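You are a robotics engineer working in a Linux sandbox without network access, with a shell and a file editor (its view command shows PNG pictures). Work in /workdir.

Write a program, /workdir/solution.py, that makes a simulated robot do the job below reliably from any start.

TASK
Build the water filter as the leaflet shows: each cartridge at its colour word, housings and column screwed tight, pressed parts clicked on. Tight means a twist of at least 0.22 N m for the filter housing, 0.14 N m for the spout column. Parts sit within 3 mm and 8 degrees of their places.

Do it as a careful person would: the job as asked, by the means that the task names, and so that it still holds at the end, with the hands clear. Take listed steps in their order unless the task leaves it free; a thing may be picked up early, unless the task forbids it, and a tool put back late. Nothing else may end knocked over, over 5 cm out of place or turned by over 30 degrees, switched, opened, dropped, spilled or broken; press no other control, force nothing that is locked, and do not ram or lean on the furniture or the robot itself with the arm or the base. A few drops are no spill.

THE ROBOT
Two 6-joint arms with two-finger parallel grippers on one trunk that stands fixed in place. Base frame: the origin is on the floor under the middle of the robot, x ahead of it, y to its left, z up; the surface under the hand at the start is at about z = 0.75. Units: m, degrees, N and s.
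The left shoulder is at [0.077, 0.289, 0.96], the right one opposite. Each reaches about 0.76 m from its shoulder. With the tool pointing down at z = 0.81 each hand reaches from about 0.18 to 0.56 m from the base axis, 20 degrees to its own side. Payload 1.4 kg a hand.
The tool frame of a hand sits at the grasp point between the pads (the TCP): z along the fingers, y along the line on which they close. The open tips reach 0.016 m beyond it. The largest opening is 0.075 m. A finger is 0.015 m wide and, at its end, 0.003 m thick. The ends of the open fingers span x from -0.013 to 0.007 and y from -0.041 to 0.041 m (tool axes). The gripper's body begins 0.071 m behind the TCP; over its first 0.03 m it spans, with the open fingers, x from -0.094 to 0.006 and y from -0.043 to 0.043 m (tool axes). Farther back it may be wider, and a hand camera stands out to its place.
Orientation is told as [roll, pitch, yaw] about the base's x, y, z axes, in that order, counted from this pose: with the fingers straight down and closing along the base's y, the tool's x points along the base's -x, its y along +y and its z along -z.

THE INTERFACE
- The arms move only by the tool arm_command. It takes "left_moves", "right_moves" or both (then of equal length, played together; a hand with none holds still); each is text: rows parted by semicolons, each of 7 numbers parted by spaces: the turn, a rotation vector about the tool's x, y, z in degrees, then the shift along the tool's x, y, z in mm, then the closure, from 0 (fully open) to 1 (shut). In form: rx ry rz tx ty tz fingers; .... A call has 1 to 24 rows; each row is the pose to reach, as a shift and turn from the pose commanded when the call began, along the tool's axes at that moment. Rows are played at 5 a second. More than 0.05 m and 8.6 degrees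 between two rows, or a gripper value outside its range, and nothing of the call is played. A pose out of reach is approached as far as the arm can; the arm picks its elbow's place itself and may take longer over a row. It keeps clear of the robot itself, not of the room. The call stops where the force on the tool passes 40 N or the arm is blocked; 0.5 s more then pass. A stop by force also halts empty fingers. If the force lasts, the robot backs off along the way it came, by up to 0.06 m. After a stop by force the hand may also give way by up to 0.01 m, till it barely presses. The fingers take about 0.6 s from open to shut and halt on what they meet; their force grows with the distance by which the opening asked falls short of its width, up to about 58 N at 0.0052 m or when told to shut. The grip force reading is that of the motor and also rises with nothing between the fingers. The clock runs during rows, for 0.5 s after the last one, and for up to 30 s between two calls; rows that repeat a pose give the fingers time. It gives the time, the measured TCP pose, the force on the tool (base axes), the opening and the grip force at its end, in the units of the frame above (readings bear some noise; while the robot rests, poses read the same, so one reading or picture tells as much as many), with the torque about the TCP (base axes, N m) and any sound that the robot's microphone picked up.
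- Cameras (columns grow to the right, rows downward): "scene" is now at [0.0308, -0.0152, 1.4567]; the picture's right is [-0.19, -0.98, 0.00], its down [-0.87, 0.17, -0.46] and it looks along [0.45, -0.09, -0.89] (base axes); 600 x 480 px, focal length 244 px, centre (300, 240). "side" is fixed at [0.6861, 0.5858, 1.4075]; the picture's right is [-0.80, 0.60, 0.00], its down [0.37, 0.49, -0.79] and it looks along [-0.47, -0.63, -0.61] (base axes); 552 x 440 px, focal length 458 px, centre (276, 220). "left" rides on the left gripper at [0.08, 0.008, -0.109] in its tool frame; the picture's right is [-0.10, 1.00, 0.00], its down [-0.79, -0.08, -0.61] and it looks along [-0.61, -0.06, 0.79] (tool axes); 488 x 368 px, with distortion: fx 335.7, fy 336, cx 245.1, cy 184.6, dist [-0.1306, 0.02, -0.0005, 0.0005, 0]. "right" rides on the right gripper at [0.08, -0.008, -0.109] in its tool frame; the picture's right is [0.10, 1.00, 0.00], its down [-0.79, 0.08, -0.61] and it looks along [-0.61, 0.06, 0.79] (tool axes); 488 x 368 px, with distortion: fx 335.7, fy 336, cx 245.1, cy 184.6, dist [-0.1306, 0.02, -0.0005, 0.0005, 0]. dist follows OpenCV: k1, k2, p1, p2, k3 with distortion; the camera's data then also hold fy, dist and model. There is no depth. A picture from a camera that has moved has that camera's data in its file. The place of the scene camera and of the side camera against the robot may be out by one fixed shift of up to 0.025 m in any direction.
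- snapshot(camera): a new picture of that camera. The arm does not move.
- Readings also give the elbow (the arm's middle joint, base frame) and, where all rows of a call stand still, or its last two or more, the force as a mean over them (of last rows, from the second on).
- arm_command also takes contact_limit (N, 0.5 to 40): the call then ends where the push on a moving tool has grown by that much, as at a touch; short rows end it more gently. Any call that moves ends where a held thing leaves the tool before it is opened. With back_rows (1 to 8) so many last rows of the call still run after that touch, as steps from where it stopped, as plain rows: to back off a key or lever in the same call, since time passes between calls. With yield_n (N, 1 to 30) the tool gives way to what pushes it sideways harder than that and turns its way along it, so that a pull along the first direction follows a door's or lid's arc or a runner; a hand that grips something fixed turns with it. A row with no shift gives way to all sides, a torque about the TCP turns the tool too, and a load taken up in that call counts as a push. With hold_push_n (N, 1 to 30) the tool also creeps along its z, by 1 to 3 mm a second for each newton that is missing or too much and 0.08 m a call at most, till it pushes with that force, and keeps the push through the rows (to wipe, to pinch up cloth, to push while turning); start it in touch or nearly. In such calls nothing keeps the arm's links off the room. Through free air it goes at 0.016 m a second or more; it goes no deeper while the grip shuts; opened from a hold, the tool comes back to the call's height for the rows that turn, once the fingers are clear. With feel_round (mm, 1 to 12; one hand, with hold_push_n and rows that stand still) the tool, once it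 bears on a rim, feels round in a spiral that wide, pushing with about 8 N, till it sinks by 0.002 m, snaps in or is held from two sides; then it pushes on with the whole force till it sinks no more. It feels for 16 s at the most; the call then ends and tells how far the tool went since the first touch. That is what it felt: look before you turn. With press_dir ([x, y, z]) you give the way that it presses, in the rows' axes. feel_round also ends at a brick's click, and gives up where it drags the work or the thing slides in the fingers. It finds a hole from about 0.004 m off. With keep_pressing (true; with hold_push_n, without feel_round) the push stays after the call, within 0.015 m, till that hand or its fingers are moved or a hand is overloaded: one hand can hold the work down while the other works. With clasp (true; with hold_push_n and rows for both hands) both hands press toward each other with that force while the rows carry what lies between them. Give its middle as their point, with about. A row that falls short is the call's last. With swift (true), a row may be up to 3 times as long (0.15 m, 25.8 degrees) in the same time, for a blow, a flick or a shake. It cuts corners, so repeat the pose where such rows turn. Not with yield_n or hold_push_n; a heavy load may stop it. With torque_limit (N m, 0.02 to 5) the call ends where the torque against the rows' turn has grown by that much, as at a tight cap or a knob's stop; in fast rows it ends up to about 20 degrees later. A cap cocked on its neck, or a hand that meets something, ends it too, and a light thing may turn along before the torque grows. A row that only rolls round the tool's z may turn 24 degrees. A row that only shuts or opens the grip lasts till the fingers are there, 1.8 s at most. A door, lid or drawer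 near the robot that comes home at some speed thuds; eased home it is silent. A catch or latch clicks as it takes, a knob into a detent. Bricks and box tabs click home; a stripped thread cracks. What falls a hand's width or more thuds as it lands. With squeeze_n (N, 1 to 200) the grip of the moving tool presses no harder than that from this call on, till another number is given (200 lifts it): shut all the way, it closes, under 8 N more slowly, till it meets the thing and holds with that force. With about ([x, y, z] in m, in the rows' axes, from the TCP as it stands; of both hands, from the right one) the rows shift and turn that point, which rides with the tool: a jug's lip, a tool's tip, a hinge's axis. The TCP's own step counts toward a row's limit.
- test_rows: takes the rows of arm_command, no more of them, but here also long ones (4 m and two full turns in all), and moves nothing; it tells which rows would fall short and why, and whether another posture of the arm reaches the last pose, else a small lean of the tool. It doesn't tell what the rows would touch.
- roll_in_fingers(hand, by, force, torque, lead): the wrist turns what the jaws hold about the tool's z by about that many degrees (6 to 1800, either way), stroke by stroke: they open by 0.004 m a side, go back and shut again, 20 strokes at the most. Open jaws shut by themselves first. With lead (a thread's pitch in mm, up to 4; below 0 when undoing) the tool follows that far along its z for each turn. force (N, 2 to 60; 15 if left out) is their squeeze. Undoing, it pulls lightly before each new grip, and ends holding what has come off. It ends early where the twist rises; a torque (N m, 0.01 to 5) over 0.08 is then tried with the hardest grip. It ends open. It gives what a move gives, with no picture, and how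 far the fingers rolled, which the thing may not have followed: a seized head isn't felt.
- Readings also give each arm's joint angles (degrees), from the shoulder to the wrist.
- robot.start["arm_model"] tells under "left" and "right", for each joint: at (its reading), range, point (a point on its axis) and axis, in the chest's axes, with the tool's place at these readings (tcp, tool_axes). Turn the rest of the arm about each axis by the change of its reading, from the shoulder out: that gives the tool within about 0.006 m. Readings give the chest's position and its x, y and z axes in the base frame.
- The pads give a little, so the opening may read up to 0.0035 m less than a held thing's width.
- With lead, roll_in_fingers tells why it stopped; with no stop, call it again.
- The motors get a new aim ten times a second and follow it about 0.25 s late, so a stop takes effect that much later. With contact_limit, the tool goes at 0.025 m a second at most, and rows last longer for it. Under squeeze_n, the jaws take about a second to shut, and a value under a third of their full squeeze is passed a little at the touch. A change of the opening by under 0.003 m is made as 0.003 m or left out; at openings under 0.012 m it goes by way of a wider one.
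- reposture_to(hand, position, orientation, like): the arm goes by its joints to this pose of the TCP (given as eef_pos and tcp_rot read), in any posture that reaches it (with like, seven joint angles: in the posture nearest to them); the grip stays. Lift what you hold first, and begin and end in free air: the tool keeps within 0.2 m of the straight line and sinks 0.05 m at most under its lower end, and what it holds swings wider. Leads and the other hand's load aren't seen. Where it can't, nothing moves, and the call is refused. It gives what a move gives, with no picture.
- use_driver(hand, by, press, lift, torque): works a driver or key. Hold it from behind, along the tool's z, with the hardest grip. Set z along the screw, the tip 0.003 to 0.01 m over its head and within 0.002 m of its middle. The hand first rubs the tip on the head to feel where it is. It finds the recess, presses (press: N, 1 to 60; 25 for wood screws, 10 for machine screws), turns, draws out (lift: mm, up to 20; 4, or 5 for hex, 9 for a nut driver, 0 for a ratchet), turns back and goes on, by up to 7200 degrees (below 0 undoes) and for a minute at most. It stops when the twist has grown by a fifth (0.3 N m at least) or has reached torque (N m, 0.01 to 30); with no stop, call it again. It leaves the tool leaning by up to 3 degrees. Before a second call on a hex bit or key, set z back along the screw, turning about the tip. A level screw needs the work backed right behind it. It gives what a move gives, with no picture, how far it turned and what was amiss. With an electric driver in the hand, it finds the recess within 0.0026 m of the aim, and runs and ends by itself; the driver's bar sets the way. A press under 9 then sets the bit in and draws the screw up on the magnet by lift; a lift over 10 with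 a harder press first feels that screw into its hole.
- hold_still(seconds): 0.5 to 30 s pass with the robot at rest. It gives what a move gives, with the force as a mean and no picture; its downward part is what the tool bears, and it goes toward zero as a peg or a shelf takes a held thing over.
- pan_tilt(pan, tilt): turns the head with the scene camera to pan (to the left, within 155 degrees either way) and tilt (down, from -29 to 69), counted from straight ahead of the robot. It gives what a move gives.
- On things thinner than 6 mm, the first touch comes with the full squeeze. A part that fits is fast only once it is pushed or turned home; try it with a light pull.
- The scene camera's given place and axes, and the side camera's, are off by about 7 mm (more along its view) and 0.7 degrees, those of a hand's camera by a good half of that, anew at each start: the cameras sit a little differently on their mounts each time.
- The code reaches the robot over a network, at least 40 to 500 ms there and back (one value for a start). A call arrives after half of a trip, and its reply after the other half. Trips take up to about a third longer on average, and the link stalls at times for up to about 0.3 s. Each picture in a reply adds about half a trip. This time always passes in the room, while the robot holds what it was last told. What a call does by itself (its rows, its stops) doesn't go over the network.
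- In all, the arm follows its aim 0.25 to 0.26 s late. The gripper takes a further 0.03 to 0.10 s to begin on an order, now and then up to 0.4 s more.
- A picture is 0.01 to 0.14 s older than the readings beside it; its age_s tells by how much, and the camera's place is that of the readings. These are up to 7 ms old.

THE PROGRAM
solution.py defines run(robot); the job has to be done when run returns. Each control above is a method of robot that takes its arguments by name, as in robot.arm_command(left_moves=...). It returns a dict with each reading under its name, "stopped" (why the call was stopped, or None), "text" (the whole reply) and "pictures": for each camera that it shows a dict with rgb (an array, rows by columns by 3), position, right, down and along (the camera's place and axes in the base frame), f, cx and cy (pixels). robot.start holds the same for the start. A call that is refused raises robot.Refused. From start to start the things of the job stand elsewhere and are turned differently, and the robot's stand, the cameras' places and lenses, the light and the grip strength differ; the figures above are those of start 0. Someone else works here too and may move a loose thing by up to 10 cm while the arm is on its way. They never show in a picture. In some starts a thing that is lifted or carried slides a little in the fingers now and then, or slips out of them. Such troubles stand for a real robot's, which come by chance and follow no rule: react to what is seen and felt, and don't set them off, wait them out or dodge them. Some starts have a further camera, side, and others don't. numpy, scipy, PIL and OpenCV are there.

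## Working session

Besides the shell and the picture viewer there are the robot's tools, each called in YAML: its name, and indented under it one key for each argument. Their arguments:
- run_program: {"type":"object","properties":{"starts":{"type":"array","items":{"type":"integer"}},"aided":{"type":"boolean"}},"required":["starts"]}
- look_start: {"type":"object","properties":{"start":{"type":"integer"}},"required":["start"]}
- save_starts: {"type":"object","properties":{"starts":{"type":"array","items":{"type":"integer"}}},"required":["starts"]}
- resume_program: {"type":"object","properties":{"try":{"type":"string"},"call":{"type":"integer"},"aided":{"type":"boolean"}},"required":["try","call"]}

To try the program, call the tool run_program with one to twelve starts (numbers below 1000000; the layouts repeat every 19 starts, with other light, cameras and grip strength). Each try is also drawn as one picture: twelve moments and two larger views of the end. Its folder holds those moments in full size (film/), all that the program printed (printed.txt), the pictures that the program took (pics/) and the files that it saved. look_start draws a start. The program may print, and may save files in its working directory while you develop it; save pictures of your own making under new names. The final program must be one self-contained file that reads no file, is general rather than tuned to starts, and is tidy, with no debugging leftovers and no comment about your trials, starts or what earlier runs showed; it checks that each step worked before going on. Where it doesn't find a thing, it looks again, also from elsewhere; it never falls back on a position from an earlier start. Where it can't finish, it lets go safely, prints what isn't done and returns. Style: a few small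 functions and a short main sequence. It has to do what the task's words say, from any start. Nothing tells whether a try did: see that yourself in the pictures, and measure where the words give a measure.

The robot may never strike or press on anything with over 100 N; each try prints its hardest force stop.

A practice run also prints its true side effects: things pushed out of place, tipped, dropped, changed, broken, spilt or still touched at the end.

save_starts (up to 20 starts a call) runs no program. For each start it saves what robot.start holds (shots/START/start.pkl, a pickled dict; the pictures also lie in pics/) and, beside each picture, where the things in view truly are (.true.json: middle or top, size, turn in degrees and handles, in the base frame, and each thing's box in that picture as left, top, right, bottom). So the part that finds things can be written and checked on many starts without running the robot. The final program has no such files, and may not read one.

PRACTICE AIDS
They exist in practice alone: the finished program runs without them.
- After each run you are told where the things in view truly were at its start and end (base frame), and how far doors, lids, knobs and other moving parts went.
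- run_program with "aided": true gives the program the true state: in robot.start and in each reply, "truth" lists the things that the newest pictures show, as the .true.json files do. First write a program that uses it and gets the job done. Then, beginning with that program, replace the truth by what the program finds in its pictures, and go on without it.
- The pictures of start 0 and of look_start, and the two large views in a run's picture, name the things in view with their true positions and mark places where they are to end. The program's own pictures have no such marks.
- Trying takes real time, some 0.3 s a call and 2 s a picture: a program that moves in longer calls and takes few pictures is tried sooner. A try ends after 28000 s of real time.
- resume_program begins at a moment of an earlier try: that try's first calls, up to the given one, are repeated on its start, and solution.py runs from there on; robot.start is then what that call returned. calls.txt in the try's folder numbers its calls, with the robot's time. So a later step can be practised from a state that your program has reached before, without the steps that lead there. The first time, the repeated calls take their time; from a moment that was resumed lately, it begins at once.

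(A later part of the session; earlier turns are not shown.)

```bash
cd /workdir && ls && wc -l src/*.py && cat src/a_*.py src/b_*.py src/c_*.py src/d_*.py
```

```text
__pycache__
b.sh
ba.pkl
ba.py
ba2.pkl
ba2.py
blob.py
calls.py
cm.pkl
core0.py
cov.py
cov2.py
cov3.py
dev.py
ed.py
em.py
em2.py
em3.py
exp.py
fi.py
fr.py
fs.py
k2.py
kfit.py
kin.py
lay.py
mkwords.py
mos.py
off.py
old
p2.py
p3.py
pics
prof.py
reach.py
runs
sf.py
sf2.py
shots
solution.py
src
src_v1
src_v2
src_v3
src_v4
src_v5
st.py
st.sh
start0
t1.py
t10.py
t11.py
t12.py
t13.py
t14.py
t15.py
t16.py
t17.py
t18.py
t19.py
t2.py
t20.py
t21.py
t22.py
t23.py
t24.py
t25.py
t26.py
t27.py
t28.py
t29.py
t3.py
t30.py
t31.py
t32.py
t33.py
t34.py
t35.py
t36.py
t4.py
t5.py
t6.py
t7.py
t8.py
t9.py
tri.py
trunkB.pkl
trunkC.pkl
v
vis.py
x1.py
x2.py
   142 src/a_geometry.py
    26 src/b_words.py
     1 src/blob.py
   169 src/c_view.py
   144 src/d_rig.py
    69 src/dev.py
   221 src/e_hand.py
   148 src/f_shapes.py
   120 src/g_find.py
   274 src/h_bench.py
   141 src/i_plan.py
   420 src/j_skills.py
    43 src/k_job.py
  1918 total
"""Builds the three-stage water filter with both arms, guided by the hand cameras."""
import base64
import contextlib
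import copy
import functools
import itertools
import zlib
from collections import namedtuple

import cv2
import numpy as np
from numpy import radians as rad
from numpy.linalg import inv, norm
from scipy.spatial.transform import Rotation

MM = .001
UP = np.array([0., 0, 1])
TABLE = .75


# ---------------------------------------------------------------- frames and kinematics

def turn(axis, angle):
    """Rotation matrix about a coordinate axis."""
    i, j = (axis + 1) % 3, (axis + 2) % 3
    R = np.eye(3)
    R[i, i] = R[j, j] = np.cos(angle)
    R[j, i], R[i, j] = np.sin(angle), -np.sin(angle)
    return R


def frame(R=np.eye(3), p=(0, 0, 0)):
    T = np.eye(4)
    T[:3, :3], T[:3, 3] = R, p
    return T


def flat(x, y, z, yaw=0):
    """An upright frame."""
    return frame(turn(2, yaw), (x, y, z))


def raised(T, height):
    return frame(p=UP * height) @ T


def heading(T):
    return np.arctan2(T[1, 0], T[0, 0])


def twist(x):
    return frame(cv2.Rodrigues(np.array(x[:3], float))[0], x[3:6])


def untwist(T):
    return np.r_[Rotation.from_matrix(T[:3, :3]).as_rotvec(), T[:3, 3]]


def carry(T, points):
    return np.asarray(points) @ T[:3, :3].T + T[:3, 3]


def unit(v):
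    return v / (norm(v, axis=-1, keepdims=True) + 1e-12)


def spread(degrees, millimetres, height=0):
    """Covariance of a twist from the scatter of its turn, about a point at this height, and of its shift."""
    scatter = np.diag(np.r_[rad(degrees) * np.ones(3), np.multiply(millimetres, MM) * np.ones(3)])
    scatter[3:, :3] = np.cross(UP * height, scatter[:3, :3]).T
    return scatter @ scatter.T


DOWN = np.diag([-1., 1, -1])
UPPER_ARM, FOREARM, WRIST, PALM = .264, np.array([.245, 0, .06]), .074, np.array([.044, 0, .1663])
LOW, HIGH = rad([-140, -85, -62, -85, -84, -114]), rad([140, 115, 82, 85, 84, 114])


def tool(point, pitch=0, yaw=0):
    """Tool pose with the fingers leaning forward from straight down by pitch, toward the heading yaw (degrees)."""
    return frame(turn(2, rad(yaw)) @ turn(1, -rad(pitch)) @ DOWN, point)


def forward(q):
    """Tool pose, seen from the arm's first joint."""
    swing = turn(2, q[0])
    wrist = swing @ turn(1, q[1] + q[2] + q[3])
    R = wrist @ turn(2, q[4]) @ turn(0, q[5]) @ turn(1, np.pi / 2)
    arm = [.02, 0, 0] + turn(1, q[1])[:, 2] * UPPER_ARM + turn(1, q[1] + q[2]) @ FOREARM
    return frame(R, swing @ arm + wrist[:, 0] * WRIST + R @ PALM)


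def inverse(T):
    w = T[:3, 3] - T[:3, :3] @ PALM
    swing = np.arctan2(w[1], w[0])
    z = turn(2, -swing) @ T[:3, 2]
    pitch, yaw = np.arctan2(-z[2], z[0]), np.arcsin(z[1])
    out, up, fore = norm(w[:2]) - .02 - WRIST * np.cos(pitch), w[2] + WRIST * np.sin(pitch), norm(FOREARM)
    bend = np.arccos(np.clip((out ** 2 + up ** 2 - UPPER_ARM ** 2 - fore ** 2) / (2 * UPPER_ARM * fore), -1, 1))
    shoulder = np.arctan2(out, up) - np.arctan2(fore * np.sin(bend), UPPER_ARM + fore * np.cos(bend))
    elbow = bend - np.arctan2(FOREARM[0], FOREARM[2])
    roll = (turn(2, swing) @ turn(1, pitch) @ turn(2, yaw)).T @ T[:3, :3] @ turn(1, -np.pi / 2)
    return np.array([swing, shoulder, elbow, pitch - shoulder - elbow, yaw, np.arctan2(roll[2, 1], roll[1, 1])])


# ---------------------------------------------------------------- clearance

def block(a, b, radius, extra=0):
    """An obstacle: all that lies within the radius of the line from a to b, seen from above, up to the line's top."""
    return [*a[:2], *b[:2], radius, max(a[2], b[2]) + extra]


def clearance(T, balls, blocks):
    """The least gap between balls (x, y, z, radius), given in the frame T, and these obstacles."""
    points, blocks = carry(T, balls[:, :3])[:, None], np.asarray(blocks)
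    offset, line = points[..., :2] - blocks[:, :2], blocks[:, 2:4] - blocks[:, :2]
    offset = offset - line * np.clip((offset * line).sum(2) / ((line ** 2).sum(1) + 1e-9), 0, 1)[..., None]
    aside, above = np.sqrt((offset ** 2).sum(2)) - blocks[:, 4], points[..., 2] - blocks[:, 5]
    gaps = np.where((aside > 0) & (above > 0), np.sqrt(aside ** 2 + above ** 2), np.maximum(aside, above))
    return (gaps - balls[:, 3:]).min()


@functools.cache
def gripper_balls(width):
    """Balls in the tool frame that fill the fingers, the gripper's body, the wrist and the camera."""
    balls = []
    for z in 14.5, 8, 0, -8, -17, -28, -40, -52, -62:
        near, far, r = (np.interp(-z, (-16, 17, 52, 62), row) for row in ((6.5, 9, 12, 12), (-6, -29, -54, -85), (1.5, 3, 9.5, 9.5)))
        balls += [(x, side * (width / MM / 2 + r), z, r) for x in np.linspace(near - r, far + r, 3) for side in (-1, 1)]
    balls += [(x, side * (width / MM / 2 + 8), -61, 9) for x in (-57, -88) for side in (-1, 1)]
    balls += [(x, y, z, 14) for x in (-82, -43, -6) for y in (-34, -12, 12, 34) for z in (-79, -110)]
    balls += [(-44, 0, z, 38) for z in (-140, -175, -210)] + [(x, 0, -120, 8) for x in (20, 40, 60)]
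    return np.array(balls + [(90, y, -121, 18) for y in (-8, 8)]) * MM


TRUNK = [block((0, -.4, .861), (0, .4, .861), .163)] + [block((.05, y, 1.01), (.05, y, 1.01), .06) for y in (-.3, .3)]


def behind_trunk(eye, points):
    """Whether the front edge of the trunk's slab hides these points from the eye."""
    edge, way = [.163, 0, .857] - eye, points - eye
    return (edge[0] > 0) & (edge[0] * way[..., 2] < edge[2] * way[..., 0])

# ---------------------------------------------------------------- the base and its print

DECK = 30 * MM
SOCKETS = [np.array([x, 26, 30]) * MM for x in (-82, 0, 82)]
INLET, OUTLET, PIN = (np.array([x, -38, 30]) * MM for x in (-41, 41, 100))
HOLES = [*SOCKETS, INLET, OUTLET]
LABELS = np.array([(-82, -11, 30), (0, -11, 30), (82, -11, 30), (-16, -42, 30), (16, -42, 30)]) * MM
# "1 WHITE", "2 BLACK", "3 ORANGE", "IN" and "OUT" as one strip of bits, four to the millimetre.
PRINT = (
    'c-pO2JC5T<5UoZ7+YXHF)WJaQBTP7f!1ht*2oow0L<$oq^aTv~DCS@ShdzRPuz^z=8<++Nw%@DfN2Ar+UXL3>0csXs{a#g3<X@b7ik*0oy|_jyaY'
    ';gBd-1Iu#Px0zn{#dqg+R1Y=bR)`gpUwD0l`sN3eyo$#jX73v!yr?4pzlc)G%#n-%<FSc@H}lJ`^D;>K-CMh0pbt7jb~_BSlsL#0X)D<B8+>id)Q'
    'CMbLL^!gyLOn&s9JQHY4F;k>7CP?6ZeJ{0jvPchKSh)^=MV?+Na9EGJBla{3Imhcr-6+@CsM7JXD<>q=4QHp*so#m{ATD^CZSv}t@A$X0WeN|7xf'
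    'DPj~7CwAJ3PtqEY7G5cJ&B6gEQo8c_lxOUdNzFGW6gjg0}hYfApY1L0MZAzwfBwbDj@a&KJM{ID)$6Mn^wgLQtkp2w;qaL!Sqf{TLOLC*_H4%tR?'
    'Cb5?a9b2;GgEqvn7(QY23h`hJ9?+jvS+kv+k(ghvS1*3eEKJnGPE$iug9^{gX@loU)RQ#e(ou;=-ASbggDsKY~rI@|@kaswZC@9Cp^OtP`hP<;G|'
    'U_NAJ&p@z&V1NyHSzPzJfagaQub8I5kVxl4LTR#JslM>tuk5>Mj5C@lsrbZZofF#orNI;b^HzH{MrZ}LtG9UWj+x+~nfa3<7eSnUnI;Vprg%i|u0'
    '`s`dCo+>7@4C;oRDe^fR?0aEz1lLgnke(B(Rm>`oQah4qILq#SYI*4+>$b5R5J4Nwd$N&(s<*xPI>25<{(miLG^njrul2hofeMeKQ(NiV>O+sKZ!'
    '%L<u&m_Pe(?j%)5X2sYdoFkm~xZ`nAA8lDcfAj4r>v1C~%UQ>p>j(yRv;xC-VP5Z^RYx0HD+c0#kdO^&;;_^WI6%!uF!@wH(2Jzb#JTx5%t3Do>&'
    'G1Ar5yzH1Diwx>*vs)Rq#hqn`wDTGQl1ZVC9ytiDcP~iTh88!%#J4p{9BrRq~nK3A3em^rLN1IZx_qT**eYcObc+(B?j0Kxx+kE-HBxXV_*ow!u@'
    'vYCiclho`=_IEZcz*xv6p5X+aiVvDYvqrlnQdIWC^%X4%q=NPFfikJmcPFKgFR+jV(nPjXXbbkE_p=QII(HY}n4!IM3n>^U)o&k*$sH)(f2&#;U0'
    'oy;>s6JD2=9+iqf{QgHEo=_S41Td3cX!?PscQjp*xPhimG<|#|djw!f{=cKk-?QT>8pl=1U7SS4-ybtCZPo5MGX})=(=aEyjM8ytfPUhTaN?J;#x'
    '&27QcM+PtUyT-Bd3!3=+>`<FX&WRI(2w8$TKN*u-d5uMK!gnZ<z2F?P@x%je(**Y44HiB)7>6J@sQ%n)T~a$<<E`Q$D(`nl{kozFJq6?|SWmd7AJ'
    '86$YvQ^SZHau6$V0fx0kk-W=<YFhji9fvfSmf6Coo#i1vo')
WORDS = np.unpackbits(np.frombuffer(zlib.decompress(base64.b85decode(PRINT)), np.uint8))[:597 * 41].reshape(-1, 41).T
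WORDS = np.split(cv2.GaussianBlur(-WORDS.astype(np.float32), (0, 0), 2), [161, 322, 483, 532], axis=1)


# ---------------------------------------------------------------- pictures

class View:
    """A hand camera's picture, the pose it was taken from and, for each pixel, how far out nothing is in the way."""

    def __init__(self, picture, pose):
        self.rgb = cv2.GaussianBlur(picture['rgb'].astype(np.float32), (0, 0), .6)
        self.grey = np.log(self.rgb.mean(2) + 15)
        self.focal, self.centre = ([float(picture[key]) for key in keys] for keys in (('f', 'fy'), ('cx', 'cy')))
        self.lens = [float(k) for k in picture['dist'][:2]]
        self.pose, self.maps, self.gripper = pose, {}, []
        self.mask()

    def project(self, points, T=np.eye(4), shifts=None):
        """Pixels of points that are given in the frame T; with shifts of that frame, a row for each."""
        seen = np.moveaxis(carry(inv(self.pose) @ T, points), -1, 0)
        if shifts is not None:
            seen = np.add(seen[:, None], (shifts @ self.pose[:3, :3]).T[..., None], dtype=np.float32)
        x, y = np.clip(seen[:2] / np.maximum(seen[2], MM), -3, 3)
        r2 = x * x + y * y
        bulge = 1 + r2 * (self.lens[0] + self.lens[1] * r2)
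        return np.stack([v * bulge * f + c for v, f, c in zip((x, y), self.focal, self.centre)], -1)

    def range(self, points):
        return np.hypot(points[..., 0] - self.pose[0, 3], points[..., 1] - self.pose[1, 3])

    def mask(self, bodies=()):
        """Takes the gripper and these convex bodies, given by their corners, as all that is in the way."""
        self.free = np.full(self.grey.shape, 9, np.float32)
        covers = [(self.range(corners).min() + 2 * MM, self.project(corners)) for corners in bodies
                  if carry(inv(self.pose), corners)[:, 2].min() > .01]
        for reach, pixels in sorted(covers, key=lambda cover: -cover[0]) + [(0, pixels) for pixels in self.gripper]:
            hull = cv2.convexHull(pixels.round().astype(np.int32))
            cv2.fillConvexPoly(self.free, hull, float(reach))
            cv2.polylines(self.free, [hull], True, float(reach), 6)

    def sight(self, points, T=np.eye(4), shifts=None):
        """Pixels of these points, and which of them are in sight."""
        pixels = self.project(points, T, shifts)
        places = carry(T, points) if shifts is None else (T[:3, 3] + shifts)[:, None]
        free = sample(self.free, pixels, cv2.INTER_NEAREST, cv2.BORDER_CONSTANT) > self.range(places)
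        return pixels, free & ~behind_trunk(self.pose[:3, 3], places)

    def normals(self, outline, T):
        """The way out across each point of an outline, in the picture."""
        points, along, outward, _ = outline
        pixels = self.project(points, T)
        normal = unit(self.project(points + along * 1e-4, T) - pixels)[:, ::-1] * [1, -1]
        return normal * np.sign(((self.project(points + outward * 1e-4, T) - pixels) * normal).sum(1, keepdims=True))

    def lettering(self, T, half, step):
        """The fine detail round the origin of T's plane, seen square on, and where that is in sight."""
        u, v = np.meshgrid(*(np.arange(-round(h / step), round(h / step) + 1) * step for h in half))
        pixels, seen = self.sight(np.dstack([u, v, 0 * u]), T)
        patch = sample(self.grey, pixels)
        return patch - cv2.GaussianBlur(patch, (0, 0), 3 * MM / step), seen

    def edges(self, outline, T, reach):
        """Seeks each point of an outline across its edge. Gives the pixel, the normal there and the contrast."""
        (pixels, seen), normal, cue = self.sight(outline[0], T), self.normals(outline, T), outline[3]
        steps = np.arange(-reach - 1, reach + 1.1, .25)
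        profile = sample(self.rgb, pixels[:, None] + steps[:, None] * normal[:, None], cv2.INTER_CUBIC)
        change = (profile[:, 6:] - profile[:, :-6]) / (profile.mean((1, 2), keepdims=True) + 15)
        rise = np.where(cue.any(1)[:, None], (change * cue[:, None]).sum(2), norm(change, axis=2))
        best = (rise * (1 - .3 * (steps[3:-3] / reach) ** 2)).argmax(1)
        rows = np.arange(len(best))
        for _ in range(3):
            best = np.clip(best, 1, rise.shape[1] - 2)
            best += np.stack([rise[rows, best + k] for k in (-1, 0, 1)]).argmax(0) - 1
        found = pixels + steps[best + 3, None] * normal
        inside = (best > 0) & (best < rise.shape[1] - 1)
        return found, normal, np.where(seen, np.maximum(rise[rows, best], 0) * inside, np.nan)


def sample(image, pixels, mode=cv2.INTER_LINEAR, border=cv2.BORDER_REPLICATE):
    grid = np.asarray(pixels, np.float32).reshape(-1, pixels.shape[-2], 2)
    return cv2.remap(image, grid, None, mode, borderMode=border).reshape(pixels.shape[:-1] + image.shape[2:])


def circle(centre, radius, cue, count=36):
    """Outline of a level circle: points, tangents, outward directions and the change of colour going outward."""
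    angle = np.arange(count) * 2 * np.pi / count
    out = np.c_[np.cos(angle), np.sin(angle), 0 * angle]
    return centre + radius * out, out[:, [1, 0, 2]] * [-1, 1, 0], out, np.ones((count, 3)) * cue


def join(outlines):
    return tuple(np.vstack(column) for column in zip(*outlines))


def adjust(view, T, doubt, match, reaches, guess=None):
    """Fits the pose T of a thing to what match() finds of it in the picture, within the covariance doubt.
    Gives the twist that corrects T, its covariance and the last misses in pixels."""
    x, prior = untwist(inv(T) @ (T if guess is None else guess)), inv(doubt)
    for reach in reaches:
        points, pixels, normals, weights = match(T @ twist(x), reach)

        def miss(x):
            return ((view.project(points, T @ twist(x)) - pixels) * normals).sum(1)

        for scale in np.linspace(max(reach / 2, .5), max(reach / 6, .5), 4):
            misses = miss(x)
            J = np.array([(miss(x + d * 1e-6) - misses) / 1e-6 for d in np.eye(6)])
            weighted = J * weights / (scale ** 2 + misses ** 2)
            left = inv(prior + weighted @ J.T)
            x = x - left @ (prior @ x + weighted @ misses)
    return x, left, miss(x)


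def edge_matches(view, outline, T, reach):
    pixels, normals, contrast = view.edges(outline, T, reach)
    good = contrast > .05
    return outline[0][good], pixels[good], normals[good], np.minimum(contrast[good] / .3, 1) * .5


def peak(scores):
    """Height and place, finer than a cell, of the highest score."""
    y, x = np.unravel_index(scores[1:-1, 1:-1].argmax(), np.subtract(scores.shape, 2))
    near = scores[y:y + 3, x:x + 3]
    shift = [(a - c) / min(2 * (a + c - 2 * b), -1e-6) for a, b, c in (near[1], near[:, 1])]
    return near[1, 1], np.array([x + 1, y + 1]) + np.clip(shift, -1, 1)


def read_labels(view, base, reach):
    """The place and the pixel of each word that is read within reach of its place on the base."""
    found = []
    for place, word in zip(LABELS, WORDS):
        rows, columns = word.shape
        patch, seen = view.lettering(base @ frame(p=place), np.array([columns - 1, rows - 1]) * MM / 8 + reach, MM / 4)
        score, at = peak(cv2.matchTemplate(patch, word, cv2.TM_CCOEFF_NORMED))
        x, y = at.round().astype(int)
        if score > (.65 if reach > 6 * MM else .72) and seen[y:y + rows, x:x + columns][6:-6, 6:-6].mean() > .9:
            shift = (at - np.subtract(patch.shape, (rows, columns))[::-1] / 2) * MM / 4
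            found.append((place, view.project(place + [*shift, 0], base)))
    return found


def seek_base(view, headings):
    """Searches a whole picture for the collars and the print of the base. Gives the best score and pose."""
    ray = view.pose[:3, :3] @ unit(np.array([0, -.15, 1]))
    middle = view.pose[:3, 3] + ray * (TABLE + DECK - view.pose[2, 3]) / min(ray[2], -.4)
    grain = np.random.default_rng(0).normal(0, .012, (501, 501)).astype(np.float32)

    def spun(image, degrees):
        return cv2.warpAffine(image, cv2.getRotationMatrix2D((250, 250), degrees, 1), image.shape)

    def likeness(patch, template):
        template = cv2.GaussianBlur(template.astype(np.float32), (0, 0), .8)
        scores = cv2.matchTemplate(patch + grain, template - cv2.GaussianBlur(template, (0, 0), 3), cv2.TM_CCOEFF_NORMED)
        scores = np.pad(np.maximum(scores - .25, 0), [(n // 2, (n - 1) // 2) for n in template.shape])
        return cv2.GaussianBlur(cv2.dilate(scores, np.ones((9, 9))), (0, 0), 3)

    deck, rims = (np.multiply(*view.lettering(flat(*middle[:2], TABLE + z), (.25, .25), MM)) for z in (DECK, .043))
    radius = norm(np.mgrid[-27:28, -27:28], axis=0)
    socket = likeness(rims, np.interp(radius, (19.5, 20.5, 22.5, 23.5), (0, 1, 1, .5)))
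    port = likeness(rims, np.interp(radius[14:-14, 14:-14], (6.5, 7.5, 10, 11), (0, 1, 1, .6)))
    words = [np.pad(cv2.resize(word, None, fx=.25, fy=.25, interpolation=cv2.INTER_AREA), 3) for word in WORDS]
    best = (-1, None)
    for degrees in headings:
        maps = [likeness(spun(deck, degrees), word) * share for word, share in zip(words, (1, 1, 1, .5, .5))]
        maps += [spun(socket, degrees)] * 3 + [spun(port, degrees)] * 2
        total = sum(cv2.warpAffine(m, np.c_[np.eye(2), -place[:2] / MM], m.shape)
                    for m, place in zip(maps, [*LABELS, *HOLES]))
        score, at = peak(total)
        if score > best[0]:
            best = score, flat(*middle[:2], TABLE, rad(degrees)) @ flat(*(at - 250) * MM, 0)
    return best


# ---------------------------------------------------------------- calibration

BRIGHTER = unit(np.ones(3))


def finger_outline():
    """The silhouette of the open fingers in the tool frame."""
    lines = []
    for side in (-1, 1):
        outer = [(7.4 - .08 * z, side * (37.5 + thick), z) for z, thick in ((10, 3), (4, 3.5), (-3, 4.2), (-10, 4.9))]
        inner = [(x, side * 37.5, z) for x, z in ((-10, 8.5), (-15, 2.5), (-21, -5.5), (-26, -13))]
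        for line, out in ((outer, side), (inner, -side)):
            lines.append((np.array(line) * MM, unit(np.gradient(line, axis=0)), np.tile([0, out, 0], (4, 1))))
        tip = [(6.3, side * y, 13.7) for y in (38.8, 39, 39.2)]
        lines.append((np.array(tip) * MM, np.tile([0, 1, 0], (3, 1)), np.tile([1, 0, 1], (3, 1))))
    return join([(*line, np.tile(BRIGHTER, (len(line[0]), 1))) for line in lines])


def gripper_pieces(width):
    """Corners, in the tool frame, of the convex pieces of the gripper that its camera sees."""
    def ring(side, z, near, far, thick):
        return [(x, side * (width / MM / 2 + y), z) for x in (near, far) for y in (0, thick)]

    rings = (14, 6.5, -6, 3), (-17, 9, -29, 6), (-52, 12, -54, 19), (-64, 12, -60, 21)
    pieces = [ring(side, *a) + ring(side, *b) for side in (-1, 1) for a, b in zip(rings, rings[1:])]
    pieces.append([(x, y, z) for x in (10, -60) for y in (-75, 75) for z in (-61, -75)])
    return np.array(pieces) * MM


def collar(hole):
    """The height and the inner and outer radius of the collar round a socket or a port."""
    return np.array((14, 20, 23) if hole[1] > 0 else (11.2, 6.9, 10.5)) * MM


RIMS = join([circle(hole + UP * collar(hole)[0], radius, cue, 36 if radius > 15 * MM else 18)
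             for hole in HOLES for radius, cue in zip(collar(hole)[1:], (BRIGHTER, -BRIGHTER))])


class Rig:
    """Kalman filter for what the readings do not tell: for each arm the errors of its joints, of its root and of
    its camera's mount and a little play, and the place of the filter's base."""

    ARM = {'left': slice(0, 24), 'right': slice(24, 48)}
    ROOT = {'left': flat(.06, .3, .96), 'right': flat(.06, -.3, .96)}
    PLAY = np.diag(spread(.12, .45))

    def __init__(self):
        self.forget()

    def forget(self):
        arm = np.r_[rad([1, 1.2, 1.2, 2, 2, 2]) ** 2, np.diag(spread(.6, 8)), np.diag(spread(.5, (4, 3, 5))), self.PLAY]
        self.x = np.zeros(51)
        self.P = np.diag(np.r_[arm, arm, .01, .01, .1])
        self.found = False
        for side in self.ARM:
            q = self.joints(side, tool((.35, self.ROOT[side][1, 3] / 2, .87), 10))
            self.pin(lambda x: self.tool(side, q, x)[:3, 3], 4 * MM)

    def tool(self, side, q, x=None):
        errors = (self.x if x is None else x)[self.ARM[side]]
        return self.ROOT[side] @ twist(errors[6:12]) @ forward(q + errors[:6]) @ twist(errors[18:])

    def joints(self, side, T):
        errors = self.x[self.ARM[side]]
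        return inverse(inv(self.ROOT[side] @ twist(errors[6:12])) @ T @ inv(twist(errors[18:]))) - errors[:6]

    def mount(self, hand, x=None):
        return hand.mount @ twist((self.x if x is None else x)[self.ARM[hand.side]][12:18])

    def camera(self, hand, x=None):
        return self.tool(hand.side, hand.q, x) @ self.mount(hand, x)

    def base(self, x=None):
        x, y, yaw = (self.x if x is None else x)[48:]
        return flat(x, y, TABLE, yaw)

    def loosen_base(self, millimetres, degrees):
        self.P[48:, 48:] += np.diag(np.diag(spread(degrees, millimetres))[[3, 4, 2]])

    def pin(self, figures, scatter=0):
        """Takes it as known, within this scatter, that these figures of the state have the values they now have."""
        H = np.array([(figures(self.x + d * 1e-6) - figures(self.x)) / 1e-6 for d in np.eye(len(self.x))]).T
        self.P -= self.P @ H.T @ inv(H @ self.P @ H.T + np.eye(len(H)) * scatter ** 2) @ H @ self.P

    def observe(self, view, sight, match, reaches, accept, guess=None):
        """Updates the state from a thing whose pose in the camera's frame is sight(state)."""
        x = self.x
        for reaches in reaches, reaches[-1:]:
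            seen = sight(x)
            H = np.array([untwist(inv(seen) @ sight(x + d * 1e-6)) / 1e-6 for d in np.eye(len(x))]).T
            expected, doubt = view.pose @ seen @ twist(H @ (self.x - x)), H @ self.P @ H.T
            change, left, misses = adjust(view, expected, doubt, match, reaches, guess)
            if not accept(misses) or change @ inv(doubt) @ change > 50:
                return False
            gain = self.P @ H.T @ inv(doubt)
            x, guess = self.x + gain @ change, expected @ twist(change)
        self.x, self.P = x, self.P - gain @ (doubt - left) @ gain.T
        return True

    def see_fingers(self, hand, view):
        outline = finger_outline()
        return self.observe(view, lambda x: inv(self.mount(hand, x)),
                            lambda T, reach: edge_matches(view, outline, T, reach), (16, 8, 4, 2),
                            lambda misses: (abs(misses) < 1.5).sum() >= len(outline[0]) - 1)

    def see_base(self, view, reaches=(8, 4, 2), guess=None):
        """Fits the base by its labels and its collars. True if it was seen well."""
        hand, labels = view.hand, []
        play = slice(self.ARM[hand.side].stop - 6, self.ARM[hand.side].stop)
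        self.x[play] = self.P[play] = self.P[:, play] = 0
        self.P[play, play] = np.diag(self.PLAY)

        def match(T, reach):
            labels[:] = read_labels(view, T, (reach + 1) * MM)
            found = [([place, place], [pixel, pixel], np.eye(2), [3, 3]) for place, pixel in labels]
            if reach < 6 or not found:
                found.append(edge_matches(view, RIMS, T, reach))
            return tuple(np.concatenate(column) for column in zip(*found))

        def accept(misses):
            close = abs(misses) < .7
            return (all(abs(misses[:2 * len(labels)]) < 1.5) and len(labels) + close.sum() / 25 > 2
                    and (labels or guess is None and close.mean() > .6))

        done = self.observe(view, lambda x: inv(self.camera(hand, x)) @ self.base(x), match, reaches, accept, guess)
        view.pose = self.camera(hand)
        self.found |= done
        return done

    def find_base(self, view):
        """Seeks the base in a picture whose tilt is in doubt. True if it was found; else also gives the likeliest place."""
        pose, known, best = view.pose, self.found, (0, None)
        headings = np.degrees(self.x[50]) + np.arange(-10, 11, 5) if known else range(0, 360, 5)
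        for tilt in (0, 3, -3, 6, -6, 9, -9)[:7 if known else 3]:
            view.pose = tilted = pose @ frame(turn(0, rad(tilt)))
            score, base = seek_base(view, headings)
            view.pose, best = pose, max(best, (score, base), key=lambda found: found[0])
            if not known:
                self.x[48:] = *base[:2, 3], heading(base)
            if score > 1.3 and self.see_base(view, (12, 5, 3, 2), pose @ inv(tilted) @ base):
                return True, self.base()
        return False, best[1]
```

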